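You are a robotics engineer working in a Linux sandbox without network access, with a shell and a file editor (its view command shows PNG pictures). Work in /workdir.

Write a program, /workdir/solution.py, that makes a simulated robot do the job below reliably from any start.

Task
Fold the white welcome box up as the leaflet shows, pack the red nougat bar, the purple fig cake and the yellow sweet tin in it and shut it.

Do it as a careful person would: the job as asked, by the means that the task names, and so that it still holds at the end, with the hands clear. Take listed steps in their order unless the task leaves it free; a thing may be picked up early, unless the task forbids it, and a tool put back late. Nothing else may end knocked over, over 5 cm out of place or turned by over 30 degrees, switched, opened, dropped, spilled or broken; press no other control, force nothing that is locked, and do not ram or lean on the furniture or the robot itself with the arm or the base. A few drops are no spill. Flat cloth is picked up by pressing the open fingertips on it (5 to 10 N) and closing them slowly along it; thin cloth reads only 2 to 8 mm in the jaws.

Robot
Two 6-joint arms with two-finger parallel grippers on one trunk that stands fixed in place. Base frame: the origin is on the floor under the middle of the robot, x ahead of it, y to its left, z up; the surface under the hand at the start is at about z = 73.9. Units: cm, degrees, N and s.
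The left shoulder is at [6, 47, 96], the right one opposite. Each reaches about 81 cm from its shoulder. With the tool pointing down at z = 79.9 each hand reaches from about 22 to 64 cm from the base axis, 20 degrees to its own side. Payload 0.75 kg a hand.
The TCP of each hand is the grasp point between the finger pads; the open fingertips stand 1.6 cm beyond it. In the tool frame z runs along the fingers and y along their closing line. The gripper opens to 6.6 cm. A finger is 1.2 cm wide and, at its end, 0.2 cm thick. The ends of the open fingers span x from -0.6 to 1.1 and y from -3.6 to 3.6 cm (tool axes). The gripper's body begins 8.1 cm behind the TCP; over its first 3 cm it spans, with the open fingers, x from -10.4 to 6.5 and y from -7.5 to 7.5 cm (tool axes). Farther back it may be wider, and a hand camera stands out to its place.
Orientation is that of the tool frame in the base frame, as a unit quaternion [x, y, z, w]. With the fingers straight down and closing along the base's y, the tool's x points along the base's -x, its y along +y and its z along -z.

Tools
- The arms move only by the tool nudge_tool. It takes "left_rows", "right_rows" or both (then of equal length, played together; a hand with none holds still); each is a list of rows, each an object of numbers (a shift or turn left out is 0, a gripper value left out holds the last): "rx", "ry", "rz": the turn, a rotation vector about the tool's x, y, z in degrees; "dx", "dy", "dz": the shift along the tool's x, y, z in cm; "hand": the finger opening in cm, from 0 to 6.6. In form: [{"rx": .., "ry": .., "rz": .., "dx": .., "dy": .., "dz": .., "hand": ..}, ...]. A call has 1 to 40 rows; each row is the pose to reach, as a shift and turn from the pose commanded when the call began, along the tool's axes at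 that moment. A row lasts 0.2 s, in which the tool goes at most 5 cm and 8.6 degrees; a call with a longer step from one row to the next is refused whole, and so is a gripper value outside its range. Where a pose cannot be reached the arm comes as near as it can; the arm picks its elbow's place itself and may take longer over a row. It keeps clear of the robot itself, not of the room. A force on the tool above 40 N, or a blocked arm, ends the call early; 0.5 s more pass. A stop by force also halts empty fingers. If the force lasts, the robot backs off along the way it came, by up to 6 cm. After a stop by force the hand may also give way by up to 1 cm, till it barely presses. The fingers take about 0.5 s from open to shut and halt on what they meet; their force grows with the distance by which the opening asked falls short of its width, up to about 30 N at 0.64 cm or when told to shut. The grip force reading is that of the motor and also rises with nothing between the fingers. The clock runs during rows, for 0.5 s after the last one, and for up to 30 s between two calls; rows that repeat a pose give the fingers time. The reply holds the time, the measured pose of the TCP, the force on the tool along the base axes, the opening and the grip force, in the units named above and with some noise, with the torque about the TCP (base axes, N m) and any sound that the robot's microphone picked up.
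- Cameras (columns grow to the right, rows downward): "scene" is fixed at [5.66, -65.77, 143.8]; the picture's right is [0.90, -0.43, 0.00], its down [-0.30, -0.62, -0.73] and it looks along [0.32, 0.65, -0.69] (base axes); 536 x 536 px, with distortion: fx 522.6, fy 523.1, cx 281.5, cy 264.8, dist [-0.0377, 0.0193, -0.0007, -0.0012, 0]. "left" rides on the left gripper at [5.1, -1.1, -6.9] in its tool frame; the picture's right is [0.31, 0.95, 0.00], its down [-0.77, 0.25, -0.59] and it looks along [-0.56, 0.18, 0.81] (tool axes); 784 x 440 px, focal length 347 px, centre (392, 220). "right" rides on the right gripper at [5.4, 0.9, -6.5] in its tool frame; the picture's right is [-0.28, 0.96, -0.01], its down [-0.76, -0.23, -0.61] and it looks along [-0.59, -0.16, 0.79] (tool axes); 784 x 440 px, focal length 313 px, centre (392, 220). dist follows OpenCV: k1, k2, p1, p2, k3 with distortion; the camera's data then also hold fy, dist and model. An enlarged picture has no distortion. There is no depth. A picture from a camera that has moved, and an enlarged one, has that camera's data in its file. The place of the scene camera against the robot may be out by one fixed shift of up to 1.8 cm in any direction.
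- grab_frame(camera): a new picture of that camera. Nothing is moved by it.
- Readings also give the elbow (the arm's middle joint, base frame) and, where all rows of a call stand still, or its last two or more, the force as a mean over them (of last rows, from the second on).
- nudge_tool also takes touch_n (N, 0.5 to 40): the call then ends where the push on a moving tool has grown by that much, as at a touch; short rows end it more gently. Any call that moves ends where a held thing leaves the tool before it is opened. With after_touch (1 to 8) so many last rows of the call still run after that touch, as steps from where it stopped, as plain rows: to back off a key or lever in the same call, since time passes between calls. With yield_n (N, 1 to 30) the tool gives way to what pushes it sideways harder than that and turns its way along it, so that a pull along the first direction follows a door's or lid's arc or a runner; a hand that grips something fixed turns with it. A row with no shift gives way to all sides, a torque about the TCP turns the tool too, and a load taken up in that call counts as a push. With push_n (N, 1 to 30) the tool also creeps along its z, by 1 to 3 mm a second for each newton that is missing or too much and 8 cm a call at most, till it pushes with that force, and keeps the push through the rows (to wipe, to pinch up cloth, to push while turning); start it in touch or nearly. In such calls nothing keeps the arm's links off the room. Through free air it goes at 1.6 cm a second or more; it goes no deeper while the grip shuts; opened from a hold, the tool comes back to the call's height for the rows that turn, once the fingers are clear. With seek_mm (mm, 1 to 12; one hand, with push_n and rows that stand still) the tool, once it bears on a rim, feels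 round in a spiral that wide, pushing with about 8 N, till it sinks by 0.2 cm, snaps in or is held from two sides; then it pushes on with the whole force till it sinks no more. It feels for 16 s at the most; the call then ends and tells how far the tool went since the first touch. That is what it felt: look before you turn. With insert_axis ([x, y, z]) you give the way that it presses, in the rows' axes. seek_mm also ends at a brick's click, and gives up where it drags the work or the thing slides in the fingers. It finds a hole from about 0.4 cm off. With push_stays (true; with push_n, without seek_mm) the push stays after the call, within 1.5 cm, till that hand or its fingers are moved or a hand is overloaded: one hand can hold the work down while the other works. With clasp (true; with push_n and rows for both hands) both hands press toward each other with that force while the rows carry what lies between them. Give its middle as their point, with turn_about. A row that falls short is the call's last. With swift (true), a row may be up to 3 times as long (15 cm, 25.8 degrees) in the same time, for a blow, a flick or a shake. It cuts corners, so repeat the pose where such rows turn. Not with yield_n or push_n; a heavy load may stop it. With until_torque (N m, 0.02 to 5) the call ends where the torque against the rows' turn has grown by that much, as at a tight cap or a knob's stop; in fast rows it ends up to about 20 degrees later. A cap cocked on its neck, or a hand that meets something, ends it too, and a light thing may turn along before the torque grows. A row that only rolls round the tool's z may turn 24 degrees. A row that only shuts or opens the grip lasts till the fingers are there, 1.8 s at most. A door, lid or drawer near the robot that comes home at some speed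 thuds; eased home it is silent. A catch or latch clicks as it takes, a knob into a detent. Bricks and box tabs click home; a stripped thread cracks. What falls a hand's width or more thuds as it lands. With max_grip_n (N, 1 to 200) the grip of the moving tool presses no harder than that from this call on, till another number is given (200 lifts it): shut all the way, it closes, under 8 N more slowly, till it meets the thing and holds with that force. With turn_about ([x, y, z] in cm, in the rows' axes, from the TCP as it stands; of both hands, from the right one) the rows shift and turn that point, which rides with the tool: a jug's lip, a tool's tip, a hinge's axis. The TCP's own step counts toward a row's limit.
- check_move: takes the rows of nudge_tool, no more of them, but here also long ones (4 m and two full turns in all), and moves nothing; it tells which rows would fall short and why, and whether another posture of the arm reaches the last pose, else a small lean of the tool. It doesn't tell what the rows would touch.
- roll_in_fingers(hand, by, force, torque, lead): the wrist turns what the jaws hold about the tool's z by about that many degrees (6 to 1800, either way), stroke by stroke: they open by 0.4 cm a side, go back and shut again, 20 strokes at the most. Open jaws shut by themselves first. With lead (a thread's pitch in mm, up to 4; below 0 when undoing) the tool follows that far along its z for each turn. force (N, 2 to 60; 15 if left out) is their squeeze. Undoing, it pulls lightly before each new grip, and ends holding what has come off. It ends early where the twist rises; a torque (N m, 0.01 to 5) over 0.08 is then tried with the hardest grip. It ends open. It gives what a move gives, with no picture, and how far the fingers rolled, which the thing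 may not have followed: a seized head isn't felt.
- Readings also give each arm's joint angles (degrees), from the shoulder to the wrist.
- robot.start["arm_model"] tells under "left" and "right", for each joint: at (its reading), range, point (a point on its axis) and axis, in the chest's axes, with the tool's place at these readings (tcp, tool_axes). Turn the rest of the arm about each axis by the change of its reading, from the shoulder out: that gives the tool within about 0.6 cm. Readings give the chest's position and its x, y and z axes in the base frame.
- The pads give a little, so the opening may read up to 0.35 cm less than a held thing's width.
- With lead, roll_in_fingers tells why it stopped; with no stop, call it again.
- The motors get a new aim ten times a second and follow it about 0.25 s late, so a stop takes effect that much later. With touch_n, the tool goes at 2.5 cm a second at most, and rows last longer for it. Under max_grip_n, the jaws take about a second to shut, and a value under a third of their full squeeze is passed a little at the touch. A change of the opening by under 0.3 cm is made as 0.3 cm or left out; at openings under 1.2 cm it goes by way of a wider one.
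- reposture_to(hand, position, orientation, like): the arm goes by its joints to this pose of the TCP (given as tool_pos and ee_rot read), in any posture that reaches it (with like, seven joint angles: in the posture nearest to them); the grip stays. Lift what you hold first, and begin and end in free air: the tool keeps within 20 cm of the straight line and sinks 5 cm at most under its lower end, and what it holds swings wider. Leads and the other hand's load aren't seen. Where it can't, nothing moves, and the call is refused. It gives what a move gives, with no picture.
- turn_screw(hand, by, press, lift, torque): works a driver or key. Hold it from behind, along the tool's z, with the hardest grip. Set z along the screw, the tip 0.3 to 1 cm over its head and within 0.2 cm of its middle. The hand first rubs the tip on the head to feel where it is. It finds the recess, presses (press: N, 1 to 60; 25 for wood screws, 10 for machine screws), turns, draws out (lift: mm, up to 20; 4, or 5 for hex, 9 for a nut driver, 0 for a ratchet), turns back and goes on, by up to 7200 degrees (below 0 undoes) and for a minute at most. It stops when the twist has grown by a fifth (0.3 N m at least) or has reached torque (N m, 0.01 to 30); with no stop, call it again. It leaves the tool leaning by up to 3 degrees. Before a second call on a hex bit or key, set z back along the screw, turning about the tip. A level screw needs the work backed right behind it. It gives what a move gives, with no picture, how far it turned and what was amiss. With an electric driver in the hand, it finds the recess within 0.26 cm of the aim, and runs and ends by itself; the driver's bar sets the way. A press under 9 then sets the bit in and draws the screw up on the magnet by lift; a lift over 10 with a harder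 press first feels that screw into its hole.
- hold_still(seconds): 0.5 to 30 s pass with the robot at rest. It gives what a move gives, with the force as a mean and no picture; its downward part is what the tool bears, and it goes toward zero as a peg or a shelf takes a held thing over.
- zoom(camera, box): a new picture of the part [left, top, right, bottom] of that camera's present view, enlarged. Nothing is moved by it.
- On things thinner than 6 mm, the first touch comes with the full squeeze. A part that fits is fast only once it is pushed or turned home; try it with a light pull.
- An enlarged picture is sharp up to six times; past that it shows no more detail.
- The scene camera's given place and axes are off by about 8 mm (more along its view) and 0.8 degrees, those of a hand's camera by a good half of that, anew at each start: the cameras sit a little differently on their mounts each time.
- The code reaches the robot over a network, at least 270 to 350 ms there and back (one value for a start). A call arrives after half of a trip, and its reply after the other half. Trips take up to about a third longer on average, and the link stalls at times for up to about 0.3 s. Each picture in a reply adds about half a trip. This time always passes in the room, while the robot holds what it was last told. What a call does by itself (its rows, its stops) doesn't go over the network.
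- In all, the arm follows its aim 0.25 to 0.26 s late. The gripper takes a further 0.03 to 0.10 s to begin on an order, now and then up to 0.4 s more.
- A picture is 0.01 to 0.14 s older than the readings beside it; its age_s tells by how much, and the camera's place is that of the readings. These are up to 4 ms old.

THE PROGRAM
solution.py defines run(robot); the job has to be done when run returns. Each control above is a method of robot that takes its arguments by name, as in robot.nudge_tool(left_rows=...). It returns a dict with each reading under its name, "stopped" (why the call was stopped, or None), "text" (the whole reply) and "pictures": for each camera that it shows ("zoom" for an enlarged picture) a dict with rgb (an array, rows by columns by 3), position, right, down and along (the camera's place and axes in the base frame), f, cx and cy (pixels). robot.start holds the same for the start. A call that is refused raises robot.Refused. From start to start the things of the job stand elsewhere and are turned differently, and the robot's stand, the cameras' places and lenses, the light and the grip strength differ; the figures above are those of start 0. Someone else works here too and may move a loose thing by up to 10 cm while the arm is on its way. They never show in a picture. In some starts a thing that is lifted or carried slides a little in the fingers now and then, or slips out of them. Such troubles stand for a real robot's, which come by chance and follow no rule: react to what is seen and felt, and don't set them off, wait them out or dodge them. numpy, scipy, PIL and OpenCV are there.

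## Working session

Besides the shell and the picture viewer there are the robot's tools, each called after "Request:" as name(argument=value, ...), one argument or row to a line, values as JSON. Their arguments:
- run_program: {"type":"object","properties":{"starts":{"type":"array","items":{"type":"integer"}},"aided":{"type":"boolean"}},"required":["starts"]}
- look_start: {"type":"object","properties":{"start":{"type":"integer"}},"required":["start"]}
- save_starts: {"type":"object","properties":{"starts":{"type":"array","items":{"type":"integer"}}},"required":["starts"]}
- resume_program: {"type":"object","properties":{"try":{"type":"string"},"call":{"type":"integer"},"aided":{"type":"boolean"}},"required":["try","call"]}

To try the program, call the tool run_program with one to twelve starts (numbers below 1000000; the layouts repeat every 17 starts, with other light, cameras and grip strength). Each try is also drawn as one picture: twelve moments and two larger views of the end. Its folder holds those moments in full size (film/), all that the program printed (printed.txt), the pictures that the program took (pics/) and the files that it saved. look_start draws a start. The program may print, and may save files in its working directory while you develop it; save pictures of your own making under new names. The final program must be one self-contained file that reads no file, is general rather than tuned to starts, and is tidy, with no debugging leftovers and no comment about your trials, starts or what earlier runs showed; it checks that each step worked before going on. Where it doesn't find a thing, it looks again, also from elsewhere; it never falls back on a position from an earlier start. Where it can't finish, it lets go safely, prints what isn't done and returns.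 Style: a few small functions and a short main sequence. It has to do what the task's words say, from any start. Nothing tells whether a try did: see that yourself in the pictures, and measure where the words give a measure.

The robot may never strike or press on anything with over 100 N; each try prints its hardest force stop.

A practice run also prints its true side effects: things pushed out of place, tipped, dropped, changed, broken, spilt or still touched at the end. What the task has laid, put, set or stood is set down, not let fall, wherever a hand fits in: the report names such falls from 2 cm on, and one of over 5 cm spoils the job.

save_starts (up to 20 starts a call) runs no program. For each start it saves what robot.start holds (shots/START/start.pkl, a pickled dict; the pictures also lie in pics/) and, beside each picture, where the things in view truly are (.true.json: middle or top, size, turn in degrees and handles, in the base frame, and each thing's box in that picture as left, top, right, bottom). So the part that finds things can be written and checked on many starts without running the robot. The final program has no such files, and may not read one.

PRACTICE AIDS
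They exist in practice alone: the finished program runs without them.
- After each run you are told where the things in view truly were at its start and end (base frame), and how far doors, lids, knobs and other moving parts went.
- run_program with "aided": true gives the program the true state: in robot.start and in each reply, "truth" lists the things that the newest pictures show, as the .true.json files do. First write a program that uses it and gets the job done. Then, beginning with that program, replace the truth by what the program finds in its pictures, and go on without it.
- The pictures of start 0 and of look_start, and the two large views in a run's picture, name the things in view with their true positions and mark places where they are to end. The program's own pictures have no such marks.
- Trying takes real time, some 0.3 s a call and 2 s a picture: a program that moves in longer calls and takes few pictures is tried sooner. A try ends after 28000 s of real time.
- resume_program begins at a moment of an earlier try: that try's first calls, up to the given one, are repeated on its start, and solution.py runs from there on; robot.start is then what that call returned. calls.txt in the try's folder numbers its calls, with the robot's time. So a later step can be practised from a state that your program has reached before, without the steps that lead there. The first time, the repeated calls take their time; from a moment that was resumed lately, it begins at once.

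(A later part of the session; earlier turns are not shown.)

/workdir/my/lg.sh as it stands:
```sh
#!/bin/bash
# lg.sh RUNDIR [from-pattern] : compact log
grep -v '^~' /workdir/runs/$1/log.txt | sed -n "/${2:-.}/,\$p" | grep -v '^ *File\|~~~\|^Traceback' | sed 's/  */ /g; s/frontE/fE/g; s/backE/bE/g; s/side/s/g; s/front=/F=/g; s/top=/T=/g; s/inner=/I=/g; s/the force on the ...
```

Request:
run_program(
  starts=[0,13,11,14,6,12,15,16],
  aided=true,
)

```text
start 0: the program ran to its end; ended at 1748 s after 690 calls; force stops 1, the hardest at 40 N; side effects: none; picture: runs/073_start0/film.png
truly, at the start (base frame, cm): white welcome box middle [29.3, -5.9, 74.0], turned 151.0 degrees; white welcome box inside top [29.2, -6.1, 74.2], turned 151.0 degrees; purple fig cake middle [49.8, 8.0, 74.9], turned -93.0 degrees; yellow sweet tin middle [39.7, 20.4, 74.9], turned 60.0 degrees; white welcome box left side middle [38.7, -11.1, 74.0], turned to -0.0 degrees (shut 90.0, open 0.0); white welcome box front wall middle [34.7, 3.9, 74.0], turned to -0.0 degrees (shut 90.0, open 0.0); white welcome box left front ear middle [44.1, -1.2, 74.0], turned to -0.0 degrees (shut 90.0, open 0.0); white welcome box wall top middle [36.1, 6.5, 74.0], turned to -0.0 degrees (shut 90.0, open 0.0); white welcome box back wall middle [23.9, -15.8, 74.0], turned to -0.0 degrees (shut 90.0, open 0.0); white welcome box left back ear middle [33.3, -20.9, 74.0], turned to 0.0 degrees (shut 90.0, open 0.0); tennis ball middle [57.2, 23.2, 77.6], turned 145.0 degrees; white welcome box inner wall middle [37.5, 8.9, 74.0], turned to -0.0 degrees (shut 90.0, open 0.0); blue trinket dish middle [57.2, 23.2, 74.9], turned -35.0 degrees; white welcome box lid middle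 [18.7, -25.1, 74.0], turned to 0.0 degrees (shut 90.0, open 0.0); white welcome box left lid wing middle [27.1, -30.1, 74.0], turned to 0.0 degrees (shut 90.0, open 0.0); box leaflet middle [64.1, -22.2, 87.2], turned -98.0 degrees
truly, at the end (base frame, cm): white welcome box wall top middle [36.0, 10.5, 79.2], turned to 85.4 degrees (shut 90.0, open 0.0); white welcome box front wall middle [36.0, 10.9, 76.6], turned to 89.5 degrees (shut 90.0, open 0.0); white welcome box inner wall middle [36.0, 10.2, 76.7], turned to 93.8 degrees (shut 90.0, open 0.0); white welcome box lid middle [36.4, 1.5, 78.8], turned to 94.6 degrees (shut 90.0, open 0.0); white welcome box right side middle [28.2, 1.8, 76.6], turned to 89.8 degrees (shut 90.0, open 0.0); white welcome box right lid wing middle [29.0, 1.4, 76.8], turned to 98.5 degrees (shut 90.0, open 0.0); white welcome box left lid wing middle [43.8, 2.1, 76.8], turned to 97.3 degrees (shut 90.0, open 0.0); white welcome box left side middle [44.5, 2.5, 76.6], turned to 89.7 degrees (shut 90.0, open 0.0); tennis ball middle [57.2, 23.2, 77.6], turned 145.0 degrees; box leaflet middle [64.1, -22.2, 87.2], turned -98.0 degrees; blue trinket dish middle [57.2, 23.2, 74.9], turned -35.0 degrees; white welcome box back wall middle [36.8, -6.6, 76.6], turned to 87.7 degrees (shut 90.0, open 0.0)
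truly, parts that move: white welcome box left side turns from 90 (shut) to 0 (open) degrees: -0 at the start, -0.1 to 134.8 on the way, 89.7 at the end; white welcome box front wall turns from 90 (shut) to 0 (open) degrees: -0 at the start, -0 to 90.7 on the way, 89.5 at the end; white welcome box left front ear turns from 90 (shut) to 0 (open) degrees: -0 at the start, -1.4 to 163.5 on the way, 89.6 at the end; white welcome box wall top turns from 90 (shut) to 0 (open) degrees: -0 at the start, -0.1 to 97.9 on the way, 85.4 at the end; white welcome box back wall turns from 90 (shut) to 0 (open) degrees: -0 at the start, -9.6 to 90.5 on the way, 87.7 at the end; white welcome box left back ear turns from 90 (shut) to 0 (open) degrees: 0 at the start, -0.5 to 164 on the way, 89.6 at the end; white welcome box inner wall turns from 90 (shut) to 0 (open) degrees: -0 at the start, -0 to 106.3 on the way, 93.8 at the end; white welcome box lid turns from 90 (shut) to 0 (open) degrees: 0 at the start, -6.1 to 94.6 on the way, 94.6 at the end

start 13: the program ran to its end; ended at 408 s after 180 calls; force stops 1, the hardest at 46 N; side effects: gift back is still touched; gift left back ear is still touched; picture: runs/073_start13/film.png
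truly, at the start (base frame, cm): white welcome box middle [35.5, -1.2, 74.3], turned 162.0 degrees; red nougat bar middle [27.0, 32.7, 75.1], turned -117.0 degrees; white welcome box inside top [35.5, -1.4, 74.4], turned 162.0 degrees; purple fig cake middle [40.6, 32.0, 75.1], turned 62.0 degrees; yellow sweet tin middle [41.3, 21.5, 75.1], turned -151.0 degrees; white welcome box right side middle [25.3, 2.0, 74.3], turned to -0.0 degrees (shut 90.0, open 0.0); white welcome box right back ear middle [21.9, -8.6, 74.3], turned to 0.0 degrees (shut 90.0, open 0.0); white welcome box right front ear middle [28.8, 12.8, 74.3], turned to -0.0 degrees (shut 90.0, open 0.0); white welcome box back wall middle [32.1, -11.9, 74.3], turned to -0.0 degrees (shut 90.0, open 0.0); white welcome box front wall middle [39.0, 9.4, 74.3], turned to -0.0 degrees (shut 90.0, open 0.0); white welcome box wall top middle [39.9, 12.2, 74.3], turned to -0.0 degrees (shut 90.0, open 0.0); white welcome box left side middle [45.7, -4.5, 74.3], turned to -0.0 degrees (shut 90.0, open 0.0); white welcome box inner wall middle [40.7, 14.9, 74.3], turned to -0.0 degrees (shut 90.0, open 0.0); white welcome box left back ear middle [42.3, -15.2, 74.3], turned to 0.0 degrees (shut 90.0, open 0.0); white welcome box left front ear middle [49.2, 6.2, 74.3], turned to -0.0 degrees (shut 90.0, open 0.0); white welcome box right lid wing middle [19.5, -19.5, 74.3], turned to 0.0 degrees (shut 90.0, open 0.0)
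truly, at the end (base frame, cm): white welcome box middle [28.7, -15.3, 88.6], turned 179.0 degrees; red nougat bar middle [27.0, 32.7, 75.1], turned -117.0 degrees; white welcome box inside top [28.7, -15.5, 88.7], turned 179.0 degrees; purple fig cake middle [40.6, 32.0, 75.1], turned 62.0 degrees; yellow sweet tin middle [35.8, 38.8, 75.2], turned -136.0 degrees; white welcome box left back ear middle [38.7, -26.4, 91.6], turned to 23.1 degrees (shut 90.0, open 0.0); white welcome box left side middle [39.3, -15.5, 90.5], turned to 6.3 degrees (shut 90.0, open 0.0); white welcome box left lid wing middle [38.0, -37.7, 88.7], turned to 0.1 degrees (shut 90.0, open 0.0); white welcome box back wall middle [28.5, -26.5, 88.5], turned to -4.4 degrees (shut 90.0, open 0.0); white welcome box lid middle [28.5, -37.1, 87.3], turned to -3.3 degrees (shut 90.0, open 0.0); box leaflet middle [58.8, -24.4, 87.4], turned -92.0 degrees; white welcome box left front ear middle [39.5, -4.3, 90.4], turned to 0.1 degrees (shut 90.0, open 0.0); white welcome box right back ear middle [17.9, -26.2, 87.1], turned to 1.0 degrees (shut 90.0, open 0.0); white welcome box right lid wing middle [18.9, -37.2, 85.6], turned to -6.3 degrees (shut 90.0, open 0.0); white welcome box lid flap middle [28.4, -47.3, 86.0], turned to 0.1 degrees (shut 90.0, open 0.0); white welcome box right side middle [18.1, -15.1, 87.0], turned to 0.2 degrees (shut 90.0, open 0.0)
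truly, parts that move: white welcome box right side turns from 90 (shut) to 0 (open) degrees: -0 at the start, -0 to 0.2 on the way, 0.2 at the end; white welcome box right back ear turns from 90 (shut) to 0 (open) degrees: 0 at the start, 0 to 1.1 on the way, 1 at the end; white welcome box right front ear turns from 90 (shut) to 0 (open) degrees: -0 at the start, -0 to -0 on the way, 0 at the end; white welcome box back wall turns from 90 (shut) to 0 (open) degrees: -0 at the start, -4.4 to -0 on the way, -4.4 at the end; white welcome box front wall turns from 90 (shut) to 0 (open) degrees: -0 at the start, -0 to 0.1 on the way, -0 at the end; white welcome box wall top turns from 90 (shut) to 0 (open) degrees: -0 at the start, -0 to -0 on the way, -0 at the end; white welcome box left side turns from 90 (shut) to 0 (open) degrees: -0 at the start, -0 to 32.9 on the way, 6.3 at the end; white welcome box inner wall turns from 90 (shut) to 0 (open) degrees: -0 at the start, -0 to -0 on the way, 0 at the end

start 11: the program ran to its end; ended at 1749 s after 703 calls; force stops 0; side effects: none; picture: runs/073_start11/film.png
truly, at the start (base frame, cm): white welcome box middle [31.9, -5.5, 73.8], turned -180.0 degrees; red nougat bar middle [23.4, 24.8, 74.6], turned -79.0 degrees; white welcome box inside top [31.9, -5.7, 74.0], turned -180.0 degrees; purple fig cake middle [32.1, 43.4, 74.7], turned -91.0 degrees; yellow sweet tin middle [33.0, 29.5, 74.7], turned 93.0 degrees; white welcome box left side middle [42.6, -5.5, 73.8], turned to -0.0 degrees (shut 90.0, open 0.0); white welcome box front wall middle [31.9, 5.7, 73.8], turned to -0.0 degrees (shut 90.0, open 0.0); white welcome box left front ear middle [42.6, 5.7, 73.8],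 turned to -0.0 degrees (shut 90.0, open 0.0); white welcome box wall top middle [31.9, 8.6, 73.8], turned to -0.0 degrees (shut 90.0, open 0.0); white welcome box back wall middle [31.9, -16.8, 73.8], turned to -0.0 degrees (shut 90.0, open 0.0); white welcome box right side middle [21.2, -5.5, 73.8], turned to -0.0 degrees (shut 90.0, open 0.0); white welcome box left back ear middle [42.6, -16.7, 73.8], turned to 0.0 degrees (shut 90.0, open 0.0); white welcome box inner wall middle [31.9, 11.4, 73.8], turned to -0.0 degrees (shut 90.0, open 0.0); white welcome box right front ear middle [21.2, 5.7, 73.8], turned to -0.0 degrees (shut 90.0, open 0.0); tennis ball middle [55.2, 31.5, 77.4], turned 118.0 degrees; white welcome box right back ear middle [21.2, -16.7, 73.8], turned to 0.0 degrees (shut 90.0, open 0.0)
truly, at the end (base frame, cm): white welcome box wall top middle [36.5, 10.3, 79.0], turned to 78.0 degrees (shut 90.0, open 0.0); white welcome box front wall middle [36.4, 10.6, 76.4], turned to 89.6 degrees (shut 90.0, open 0.0); white welcome box inner wall middle [36.5, 9.9, 76.6], turned to 101.0 degrees (shut 90.0, open 0.0); white welcome box lid middle [36.9, 1.2, 78.6], turned to 94.6 degrees (shut 90.0, open 0.0); white welcome box right side middle [28.7, 1.5, 76.4], turned to 89.6 degrees (shut 90.0, open 0.0); white welcome box right lid wing middle [29.5, 1.1, 76.6], turned to 97.2 degrees (shut 90.0, open 0.0); white welcome box left lid wing middle [44.4, 1.9, 76.6], turned to 96.8 degrees (shut 90.0, open 0.0); white welcome box left side middle [45.0, 2.3, 76.4], turned to 89.7 degrees (shut 90.0, open 0.0); tennis ball middle [55.2, 31.5, 77.4], turned 118.0 degrees; white welcome box back wall middle [37.3, -6.8, 76.4], turned to 87.7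 degrees (shut 90.0, open 0.0); blue trinket dish middle [55.2, 31.5, 74.7], turned -62.0 degrees; box leaflet middle [68.8, -12.6, 87.0], turned -78.0 degrees
truly, parts that move: white welcome box left side turns from 90 (shut) to 0 (open) degrees: -0 at the start, -0.2 to 135.4 on the way, 89.7 at the end; white welcome box front wall turns from 90 (shut) to 0 (open) degrees: -0 at the start, -0.2 to 90.6 on the way, 89.6 at the end; white welcome box left front ear turns from 90 (shut) to 0 (open) degrees: -0 at the start, -2 to 162 on the way, 89.6 at the end; white welcome box wall top turns from 90 (shut) to 0 (open) degrees: -0 at the start, -0 to 89.3 on the way, 78 at the end; white welcome box back wall turns from 90 (shut) to 0 (open) degrees: -0 at the start, -10 to 90.5 on the way, 87.7 at the end; white welcome box right side turns from 90 (shut) to 0 (open) degrees: -0 at the start, -0.1 to 132.2 on the way, 89.6 at the end; white welcome box left back ear turns from 90 (shut) to 0 (open) degrees: 0 at the start, -1.6 to 162.7 on the way, 89.6 at the end; white welcome box inner wall turns from 90 (shut) to 0 (open) degrees: -0 at the start, -0.2 to 119.8 on the way, 101 at the end

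start 14: the program ran to its end; ended at 1626 s after 646 calls; force stops 0; side effects: none; picture: runs/073_start14/film.png
truly, at the start (base frame, cm): white welcome box middle [41.1, -13.3, 74.9], turned 177.0 degrees; red nougat bar middle [31.3, 13.0, 75.7], turned -54.0 degrees; white welcome box inside top [41.1, -13.5, 75.1], turned 177.0 degrees; purple fig cake middle [41.3, 27.5, 75.8], turned -84.0 degrees; yellow sweet tin middle [38.0, 14.3, 75.8], turned -48.0 degrees; white welcome box right front ear middle [31.0, -1.6, 74.9], turned to -0.0 degrees (shut 90.0, open 0.0); white welcome box right side middle [30.4, -12.8, 74.9], turned to -0.0 degrees (shut 90.0, open 0.0); white welcome box front wall middle [41.7, -2.1, 74.9], turned to -0.0 degrees (shut 90.0, open 0.0); white welcome box wall top middle [41.9, 0.8, 74.9], turned to -0.0 degrees (shut 90.0, open 0.0); white welcome box inner wall middle [42.0, 3.6, 74.9], turned to -0.0 degrees (shut 90.0, open 0.0); white welcome box right back ear middle [29.9, -23.9, 74.9], turned to 0.0 degrees (shut 90.0, open 0.0); white welcome box back wall middle [40.6, -24.5, 74.9], turned to -0.0 degrees (shut 90.0, open 0.0); white welcome box left front ear middle [52.4, -2.6, 74.9], turned to -0.0 degrees (shut 90.0, open 0.0); white welcome box left side middle [51.8, -13.9, 74.9], turned to -0.0 degrees (shut 90.0, open 0.0); white welcome box left back ear middle [51.3, -25.0, 74.9], turned to 0.0 degrees (shut 90.0, open 0.0); white welcome box right lid wing middle [30.3, -35.1, 74.9], turned to 0.0 degrees (shut 90.0, open 0.0)
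truly, at the end (base frame, cm): white welcome box middle [36.0, 2.8, 74.9], turned -179.0 degrees; white welcome box wall top middle [35.9, 11.1, 80.1], turned to 82.8 degrees (shut 90.0, open 0.0); white welcome box front wall middle [35.9, 11.5, 77.5], turned to 89.5 degrees (shut 90.0, open 0.0); white welcome box inner wall middle [35.9, 10.7, 77.6], turned to 96.3 degrees (shut 90.0, open 0.0); white welcome box lid middle [36.0, 2.1, 79.7], turned to 94.6 degrees (shut 90.0, open 0.0); white welcome box right side middle [27.8, 2.7, 77.5], turned to 89.6 degrees (shut 90.0, open 0.0); white welcome box right lid wing middle [28.6, 2.2, 77.7], turned to 97.9 degrees (shut 90.0, open 0.0); white welcome box left lid wing middle [43.5, 2.4, 77.7], turned to 96.0 degrees (shut 90.0, open 0.0); white welcome box left side middle [44.2, 2.9, 77.5], turned to 89.7 degrees (shut 90.0, open 0.0); tennis ball middle [58.7, 14.5, 78.5], turned 79.0 degrees; white welcome box back wall middle [36.1, -6.0, 77.5], turned to 87.7 degrees (shut 90.0, open 0.0); blue trinket dish middle [58.7, 14.5, 75.8], turned -101.0 degrees
truly, parts that move: white welcome box right front ear turns from 90 (shut) to 0 (open) degrees: -0 at the start, -7.8 to 161.7 on the way, 89.6 at the end; white welcome box right side turns from 90 (shut) to 0 (open) degrees: -0 at the start, -0.5 to 138.6 on the way, 89.6 at the end; white welcome box front wall turns from 90 (shut) to 0 (open) degrees: -0 at the start, -0.2 to 90.6 on the way, 89.5 at the end; white welcome box wall top turns from 90 (shut) to 0 (open) degrees: -0 at the start, -0.1 to 89.5 on the way, 82.8 at the end; white welcome box inner wall turns from 90 (shut) to 0 (open) degrees: -0 at the start, -0.1 to 113 on the way, 96.3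 at the end; white welcome box right back ear turns from 90 (shut) to 0 (open) degrees: 0 at the start, -9.1 to 161.5 on the way, 89.5 at the end; white welcome box back wall turns from 90 (shut) to 0 (open) degrees: -0 at the start, -8.9 to 90.5 on the way, 87.7 at the end; white welcome box left front ear turns from 90 (shut) to 0 (open) degrees: -0 at the start, -6 to 160.6 on the way, 89.6 at the end

start 6: the program ran to its end; ended at 631 s after 274 calls; force stops 0; side effects: none; picture: runs/073_start6/film.png
truly, at the start (base frame, cm): white welcome box middle [42.3, -12.9, 73.9], turned 167.0 degrees; red nougat bar middle [54.3, 18.1, 74.7], turned 81.0 degrees; white welcome box inside top [42.3, -13.0, 74.0], turned 167.0 degrees; purple fig cake middle [44.1, 22.0, 74.7], turned -20.0 degrees; yellow sweet tin middle [30.1, 12.5, 74.7], turned 32.0 degrees; white welcome box right side middle [31.9, -10.4, 73.9], turned to -0.0 degrees (shut 90.0, open 0.0); white welcome box right back ear middle [29.4, -21.3, 73.9], turned to 0.0 degrees (shut 90.0, open 0.0); white welcome box right front ear middle [34.5, 0.5, 73.9], turned to -0.0 degrees (shut 90.0, open 0.0); white welcome box back wall middle [39.8, -23.8, 73.9], turned to -0.0 degrees (shut 90.0, open 0.0); white welcome box front wall middle [44.9, -1.9, 73.9], turned to -0.0 degrees (shut 90.0, open 0.0); white welcome box wall top middle [45.5, 0.9, 73.9], turned to -0.0 degrees (shut 90.0, open 0.0); white welcome box left side middle [52.8, -15.3, 73.9], turned to -0.0 degrees (shut 90.0, open 0.0); white welcome box inner wall middle [46.2, 3.7, 73.9], turned to -0.0 degrees (shut 90.0, open 0.0); white welcome box right lid wing middle [27.9, -32.4, 73.9], turned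 to 0.0 degrees (shut 90.0, open 0.0); white welcome box left back ear middle [50.2, -26.2, 73.9], turned to 0.0 degrees (shut 90.0, open 0.0); white welcome box lid middle [37.4, -34.2, 73.9], turned to 0.0 degrees (shut 90.0, open 0.0)
truly, at the end (base frame, cm): white welcome box middle [32.5, -14.7, 73.9], turned 178.0 degrees; red nougat bar middle [32.7, 31.7, 74.7], turned 90.0 degrees; white welcome box inside top [32.5, -14.9, 74.0], turned 178.0 degrees; purple fig cake middle [40.8, 31.0, 74.7], turned 0.0 degrees; yellow sweet tin middle [39.6, 39.1, 74.7], turned 76.0 degrees; white welcome box inner wall middle [33.0, 2.2, 74.0], turned to 0.0 degrees (shut 90.0, open 0.0); white welcome box wall top middle [32.9, -0.6, 73.9], turned to 0.7 degrees (shut 90.0, open 0.0); white welcome box lid middle [31.8, -36.6, 73.9], turned to 0.2 degrees (shut 90.0, open 0.0); white welcome box left back ear middle [40.7, -26.0, 76.6], turned to 19.5 degrees (shut 90.0, open 0.0); white welcome box front wall middle [32.8, -3.5, 73.9], turned to 0.5 degrees (shut 90.0, open 0.0); white welcome box left front ear middle [42.3, -3.8, 76.1], turned to -1.3 degrees (shut 90.0, open 0.0); white welcome box left lid wing middle [41.5, -37.3, 73.9], turned to 0.1 degrees (shut 90.0, open 0.0); white welcome box back wall middle [32.2, -25.9, 73.9], turned to -0.3 degrees (shut 90.0, open 0.0); white welcome box right front ear middle [22.1, -3.1, 73.9], turned to 1.2 degrees (shut 90.0, open 0.0); white welcome box lid flap middle [31.5, -46.9, 73.9], turned to 0.1 degrees (shut 90.0, open 0.0); white welcome box right lid wing middle [22.1, -36.7, 73.9], turned to 0.1 degrees (shut 90.0, open 0.0)
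truly, parts that move: white welcome box right side turns from 90 (shut) to 0 (open) degrees: -0 at the start, -0 to 0.2 on the way, 0.1 at the end; white welcome box right back ear turns from 90 (shut) to 0 (open) degrees: 0 at the start, 0 to 1.2 on the way, 0.9 at the end; white welcome box right front ear turns from 90 (shut) to 0 (open) degrees: -0 at the start, -0 to 1.9 on the way, 1.2 at the end; white welcome box back wall turns from 90 (shut) to 0 (open) degrees: -0 at the start, -11 to 0.3 on the way, -0.3 at the end; white welcome box front wall turns from 90 (shut) to 0 (open) degrees: -0 at the start, -0 to 2 on the way, 0.5 at the end; white welcome box wall top turns from 90 (shut) to 0 (open) degrees: -0 at the start, -0.1 to 0.7 on the way, 0.7 at the end; white welcome box left side turns from 90 (shut) to 0 (open) degrees: -0 at the start, -0.1 to 115.4 on the way, 61.1 at the end; white welcome box inner wall turns from 90 (shut) to 0 (open) degrees: -0 at the start, -0 to 0.4 on the way, 0 at the end

start 12: the program ran to its end; ended at 1697 s after 678 calls; force stops 0; side effects: none; picture: runs/073_start12/film.png
truly, at the start (base frame, cm): white welcome box middle [32.3, -22.4, 73.5], turned -161.0 degrees; red nougat bar middle [23.7, 2.5, 74.3], turned 150.0 degrees; white welcome box inside top [32.3, -22.6, 73.6], turned -161.0 degrees; purple fig cake middle [34.0, 11.5, 74.3], turned 117.0 degrees; yellow sweet tin middle [47.8, -2.0, 74.3], turned -72.0 degrees; box leaflet middle [63.9, -41.5, 86.6], turned -84.0 degrees; white welcome box left back ear middle [46.1, -29.5, 73.5], turned to 0.0 degrees (shut 90.0, open 0.0); white welcome box left lid wing middle [48.7, -40.3, 73.5], turned to 0.0 degrees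 (shut 90.0, open 0.0); white welcome box back wall middle [36.0, -33.1, 73.5], turned to -0.0 degrees (shut 90.0, open 0.0); white welcome box lid middle [39.4, -43.2, 73.5], turned to 0.0 degrees (shut 90.0, open 0.0); tennis ball middle [49.9, 16.0, 77.0], turned 43.0 degrees; white welcome box left side middle [42.4, -18.9, 73.5], turned to -0.0 degrees (shut 90.0, open 0.0); white welcome box inner wall middle [26.8, -6.4, 73.5], turned to -0.0 degrees (shut 90.0, open 0.0); white welcome box left front ear middle [38.7, -8.3, 73.5], turned to -0.0 degrees (shut 90.0, open 0.0); white welcome box wall top middle [27.7, -9.1, 73.5], turned to -0.0 degrees (shut 90.0, open 0.0); blue trinket dish middle [49.9, 16.0, 74.3], turned -137.0 degrees
truly, at the end (base frame, cm): white welcome box wall top middle [35.7, 10.0, 78.6], turned to 84.2 degrees (shut 90.0, open 0.0); white welcome box front wall middle [35.6, 10.3, 76.1], turned to 89.5 degrees (shut 90.0, open 0.0); white welcome box inner wall middle [35.7, 9.6, 76.1], turned to 95.0 degrees (shut 90.0, open 0.0); white welcome box lid flap middle [35.7, 9.2, 75.8], turned to 85.1 degrees (shut 90.0, open 0.0); white welcome box lid middle [35.7, 1.0, 78.3], turned to 94.6 degrees (shut 90.0, open 0.0); tennis ball middle [49.9, 16.0, 77.0], turned 43.0 degrees; white welcome box right side middle [27.6, 1.6, 76.1], turned to 89.7 degrees (shut 90.0, open 0.0); white welcome box right lid wing middle [28.3, 1.2, 76.3], turned to 97.2 degrees (shut 90.0, open 0.0); blue trinket dish middle [49.9, 16.0, 74.3], turned -137.0 degrees; white welcome box left lid wing middle [43.2, 1.3, 76.3], turned to 97.7 degrees (shut 90.0, open 0.0); white welcome box left side middle [43.9, 1.7, 76.1], turned to 89.7 degrees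 (shut 90.0, open 0.0); box leaflet middle [63.9, -41.5, 86.6], turned -84.0 degrees; white welcome box back wall middle [35.8, -7.1, 76.1], turned to 87.7 degrees (shut 90.0, open 0.0)
truly, parts that move: white welcome box left back ear turns from 90 (shut) to 0 (open) degrees: 0 at the start, -13.7 to 161.9 on the way, 89.5 at the end; white welcome box left lid wing turns from 90 (shut) to 0 (open) degrees: 0 at the start, 0 to 172 on the way, 97.7 at the end; white welcome box back wall turns from 90 (shut) to 0 (open) degrees: -0 at the start, -9.8 to 90.5 on the way, 87.7 at the end; white welcome box lid turns from 90 (shut) to 0 (open) degrees: 0 at the start, -6.2 to 94.6 on the way, 94.6 at the end; white welcome box left side turns from 90 (shut) to 0 (open) degrees: -0 at the start, -0 to 142.4 on the way, 89.7 at the end; white welcome box inner wall turns from 90 (shut) to 0 (open) degrees: -0 at the start, -0 to 109 on the way, 95 at the end; white welcome box left front ear turns from 90 (shut) to 0 (open) degrees: -0 at the start, -12.2 to 162.3 on the way, 89.6 at the end; white welcome box wall top turns from 90 (shut) to 0 (open) degrees: -0 at the start, -0.1 to 96.4 on the way, 84.2 at the end

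start 15: the program ran to its end; ended at 1772 s after 731 calls; force stops 0; side effects: none; picture: runs/073_start15/film.png
truly, at the start (base frame, cm): white welcome box middle [37.6, -12.7, 75.0], turned 165.0 degrees; red nougat bar middle [30.0, 9.6, 75.8], turned -117.0 degrees; white welcome box inside top [37.5, -12.8, 75.1], turned 165.0 degrees; purple fig cake middle [37.6, 25.2, 75.8], turned 17.0 degrees; yellow sweet tin middle [42.6, 13.4, 75.8], turned -154.0 degrees; white welcome box right side middle [27.2, -9.9, 75.0], turned to -0.0 degrees (shut 90.0, open 0.0); white welcome box back wall middle [34.7, -23.5, 75.0], turned to 0.0 degrees (shut 90.0, open 0.0); white welcome box right back ear middle [24.4, -20.7, 75.0], turned to 0.0 degrees (shut 90.0, open 0.0); white welcome box front wall middle [40.5, -1.8, 75.0], turned to -0.0 degrees (shut 90.0, open 0.0); white welcome box right front ear middle [30.1, 1.0, 75.0], turned to -0.0 degrees (shut 90.0, open 0.0); white welcome box left side middle [47.9, -15.4, 75.0], turned to -0.0 degrees (shut 90.0, open 0.0); white welcome box wall top middle [41.2, 1.0, 75.0], turned to -0.0 degrees (shut 90.0, open 0.0); white welcome box left back ear middle [45.0, -26.2, 75.0], turned to 0.0 degrees (shut 90.0, open 0.0); white welcome box inner wall middle [41.9, 3.7, 75.0], turned to 0.0 degrees (shut 90.0, open 0.0); white welcome box lid middle [31.9, -33.8, 75.0], turned to 0.0 degrees (shut 90.0, open 0.0); white welcome box left front ear middle [50.8, -4.5, 75.0], turned to -0.0 degrees (shut 90.0, open 0.0)
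truly, at the end (base frame, cm): white welcome box wall top middle [36.3, 10.4, 80.1], turned to 87.8 degrees (shut 90.0, open 0.0); white welcome box front wall middle [36.3, 10.7, 77.6], turned to 89.4 degrees (shut 90.0, open 0.0); white welcome box inner wall middle [36.3, 10.0, 77.6], turned to 91.4 degrees (shut 90.0, open 0.0); white welcome box lid middle [36.5, 1.3, 79.8], turned to 94.6 degrees (shut 90.0, open 0.0); white welcome box right side middle [28.3, 1.9, 77.6], turned to 89.8 degrees (shut 90.0, open 0.0); white welcome box right lid wing middle [29.0, 1.4, 77.8], turned to 96.8 degrees (shut 90.0, open 0.0); white welcome box left lid wing middle [43.9, 1.7, 77.8], turned to 97.6 degrees (shut 90.0, open 0.0); white welcome box left side middle [44.6, 2.2, 77.6], turned to 89.7 degrees (shut 90.0, open 0.0); tennis ball middle [57.1, 21.0, 78.5], turned 131.0 degrees; blue trinket dish middle [57.1, 21.0, 75.8], turned -49.0 degrees; white welcome box back wall middle [36.6, -6.7, 77.6], turned to 87.7 degrees (shut 90.0, open 0.0); box leaflet middle [67.3, -30.9, 88.1], turned -105.0 degrees
truly, parts that move: white welcome box right side turns from 90 (shut) to 0 (open) degrees: -0 at the start, -0 to 139.8 on the way, 89.8 at the end; white welcome box back wall turns from 90 (shut) to 0 (open) degrees: 0 at the start, -10.8 to 90.5 on the way, 87.7 at the end; white welcome box right back ear turns from 90 (shut) to 0 (open) degrees: 0 at the start, -11.3 to 154.6 on the way, 90 at the end; white welcome box front wall turns from 90 (shut) to 0 (open) degrees: -0 at the start, -0.2 to 90.6 on the way, 89.4 at the end; white welcome box right front ear turns from 90 (shut) to 0 (open) degrees: -0 at the start, -9.7 to 165.4 on the way, 89.6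 at the end; white welcome box left side turns from 90 (shut) to 0 (open) degrees: -0 at the start, -0.1 to 134.7 on the way, 89.7 at the end; white welcome box wall top turns from 90 (shut) to 0 (open) degrees: -0 at the start, -0.1 to 97.1 on the way, 87.8 at the end; white welcome box left back ear turns from 90 (shut) to 0 (open) degrees: 0 at the start, -0.4 to 161.7 on the way, 89.6 at the end

start 16: the program ran to its end; ended at 1664 s after 661 calls; force stops 0; side effects: none; picture: runs/073_start16/film.png
truly, at the start (base frame, cm): white welcome box middle [31.9, -10.9, 75.1], turned -179.0 degrees; red nougat bar middle [56.6, 4.9, 75.9], turned 102.0 degrees; white welcome box inside top [31.9, -11.0, 75.2], turned -179.0 degrees; purple fig cake middle [45.5, 15.8, 75.9], turned 77.0 degrees; yellow sweet tin middle [33.1, 29.1, 75.9], turned -43.0 degrees; white welcome box front wall middle [31.8, 0.4, 75.1], turned to -0.0 degrees (shut 90.0, open 0.0); white welcome box left side middle [42.6, -10.7, 75.1], turned to -0.0 degrees (shut 90.0, open 0.0); white welcome box wall top middle [31.7, 3.3, 75.1], turned to -0.0 degrees (shut 90.0, open 0.0); white welcome box left front ear middle [42.5, 0.5, 75.1], turned to -0.0 degrees (shut 90.0, open 0.0); white welcome box inner wall middle [31.7, 6.1, 75.1], turned to -0.0 degrees (shut 90.0, open 0.0); white welcome box right side middle [21.2, -11.0, 75.1], turned to -0.0 degrees (shut 90.0, open 0.0); white welcome box right front ear middle [21.1, 0.3, 75.1], turned to -0.0 degrees (shut 90.0, open 0.0); white welcome box back wall middle [32.1, -22.1, 75.1], turned to -0.0 degrees (shut 90.0, open 0.0); white welcome box left back ear middle [42.8, -21.9, 75.1], turned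 to 0.0 degrees (shut 90.0, open 0.0); white welcome box right back ear middle [21.4, -22.2, 75.1], turned to 0.0 degrees (shut 90.0, open 0.0); white welcome box lid middle [32.2, -32.8, 75.1], turned to 0.0 degrees (shut 90.0, open 0.0)
truly, at the end (base frame, cm): white welcome box wall top middle [36.0, 10.3, 80.2], turned to 86.5 degrees (shut 90.0, open 0.0); white welcome box front wall middle [36.0, 10.7, 77.6], turned to 89.4 degrees (shut 90.0, open 0.0); white welcome box inner wall middle [36.0, 9.9, 77.7], turned to 92.7 degrees (shut 90.0, open 0.0); white welcome box lid middle [36.1, 1.3, 79.8], turned to 94.6 degrees (shut 90.0, open 0.0); white welcome box right side middle [28.0, 1.9, 77.6], turned to 90.3 degrees (shut 90.0, open 0.0); white welcome box right lid wing middle [28.7, 1.4, 77.9], turned to 97.7 degrees (shut 90.0, open 0.0); white welcome box left lid wing middle [43.6, 1.6, 77.9], turned to 95.8 degrees (shut 90.0, open 0.0); white welcome box left side middle [44.3, 2.1, 77.6], turned to 89.6 degrees (shut 90.0, open 0.0); white welcome box back wall middle [36.2, -6.8, 77.6], turned to 87.7 degrees (shut 90.0, open 0.0); box leaflet middle [67.9, -23.4, 88.2], turned -92.0 degrees; tennis ball middle [66.1, 17.3, 78.6], turned 153.0 degrees; blue trinket dish middle [66.1, 17.3, 75.9], turned -27.0 degrees
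truly, parts that move: white welcome box front wall turns from 90 (shut) to 0 (open) degrees: -0 at the start, -0.1 to 90.6 on the way, 89.4 at the end; white welcome box left side turns from 90 (shut) to 0 (open) degrees: -0 at the start, -0.2 to 139.5 on the way, 89.6 at the end; white welcome box wall top turns from 90 (shut) to 0 (open) degrees: -0 at the start, -0 to 97.1 on the way, 86.5 at the end; white welcome box left front ear turns from 90 (shut) to 0 (open) degrees: -0 at the start, -10.7 to 161.9 on the way, 89.6 at the end; white welcome box inner wall turns from 90 (shut) to 0 (open) degrees: -0 at the start, -0 to 109 on the way, 92.7 at the end; white welcome box right side turns from 90 (shut) to 0 (open) degrees: -0 at the start, -0 to 140.2 on the way, 90.3 at the end; white welcome box right front ear turns from 90 (shut) to 0 (open) degrees: -0 at the start, -11.9 to 164.5 on the way, 89.6 at the end; white welcome box back wall turns from 90 (shut) to 0 (open) degrees: -0 at the start, -9 to 90.5 on the way, 87.7 at the end
```

```bash
cd /workdir; W=150 my/lg.sh 073_start13 'CHECKPOINT 0'; echo ------; W=150 my/lg.sh 073_start6 'CHECKPOINT 0'; cat runs/073_start6/printed.txt | tail -3
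```

```text
CHECKPOINT 0 call 155 time 344.5
 see #161 0.99 [33.43 -13.8] -1.1 err [0.1 -0.6] 
prise back ear+ [-0.03 -0.14 -0.07] w 5.65 7.7 bE+=53
 see #171 0.99 [33.07 -13.33] 0.2 err [0.1 -0.5] s+=-1 bE+=23
prise s+ [-0.11 0.02 -0.07] w 4.47 5.1 s+=33
 !! 178 stopped in row 9 (right hand): 40N
(**{hand: [start, Key(end, grip, speed=4, q=q), poses[0]]})
 self.send({h: [(self.arms[h].aim_at(q, push), grip) for q, push, grip in rows[1:] + rows[-1:] * rest]
 for h, rows in plan.items()}, options)
 ^^^^^^^^^^^^^^^^^^^^^^^^^^^^^^^^^^^^^^
 played = played[self.play(hands, played[:40], options):]
 raise Stopped(reason)
<run_path>.Stopped: stopped in row 9 (right hand): 40N

------
CHECKPOINT 0 call 172 time 394.7
 see #178 1.00 [33.14 -14.06] -2.5 err [0.4 -0.4] 
prise back ear+ [-0.13 0.01 -0.02] w 5.73 5.7 bE+=55
 see #188 0.98 [32.75 -13.95] -1.8 err [0.4 -0.4] s+=-1 bE+=25
prise s+ [-0.12 0.08 -0.07] w 4.54 6.0 s+=39
 see #196 0.95 [31.97 -13.89] -2.9 err [0.5 -0.3] s+=15 bE+=25
 see #202 1.00 [33.65 -13.59] -3.2 err [0.5 -0.3] 
 !! 206 stopped in row 21 (right hand): the held thing left the tool; the commanded pose is now the measured one
prise s+ [-0.21 0.06 -0.09] w 4.65 0.0 s+=66
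 see #212 0.95 [32.88 -13.75] -3.7 err [0.5 -0.3] s+=35 bE+=25
 see #218 0.97 [34.07 -15.32] -4.1 err [0.4 -0.3] 
 see #228 0.90 [33.95 -15.26] -2.2 err [0.6 -0.2] 
 !! 231 stopped in row 10 (right hand): the held thing left the tool; the commanded pose is now the measured one
 !! 233 stopped (right hand): the held thing left the tool; the commanded pose is now the measured one
over s+ 135 s+=115 1.33 [-0.9, -1.9, 13.3]
 see #238 0.95 [33.04 -15.11] -1.9 err [0.5 -0.4] s+=61 bE+=20
 see #244 0.98 [33.05 -15.08] -1.9 err [0.5 -0.4] 
 see #250 0.97 [33.04 -15.07] -1.9 err [0.5 -0.4] 
 see #256 0.97 [33.03 -15.09] -1.9 err [0.5 -0.4] 
 see #262 0.97 [33.04 -15.06] -1.9 err [0.5 -0.4] 
 see #268 0.96 [33.05 -15.07] -1.9 err [0.6 -0.4] 
 see #274 0.96 [33.04 -15.06] -1.9 err [0.5 -0.4] 
n.py", line 1609, in run
 try: main(SPY)
 stages(robot,0,7)
 STEPS[i-1][1](rig,box); checkpoint(i,(rig,box))
 fold_s(rig, box, sign)
 repeat(rig, stroke, stands, 14, 'a s does not stand up')
 stroke()
 place(rig, box, 35.6 - 1.4 * sign, -15.5)
 raise Failed('the box cannot be slid into place')
<run_path>.Failed: the box cannot be slid into place
```

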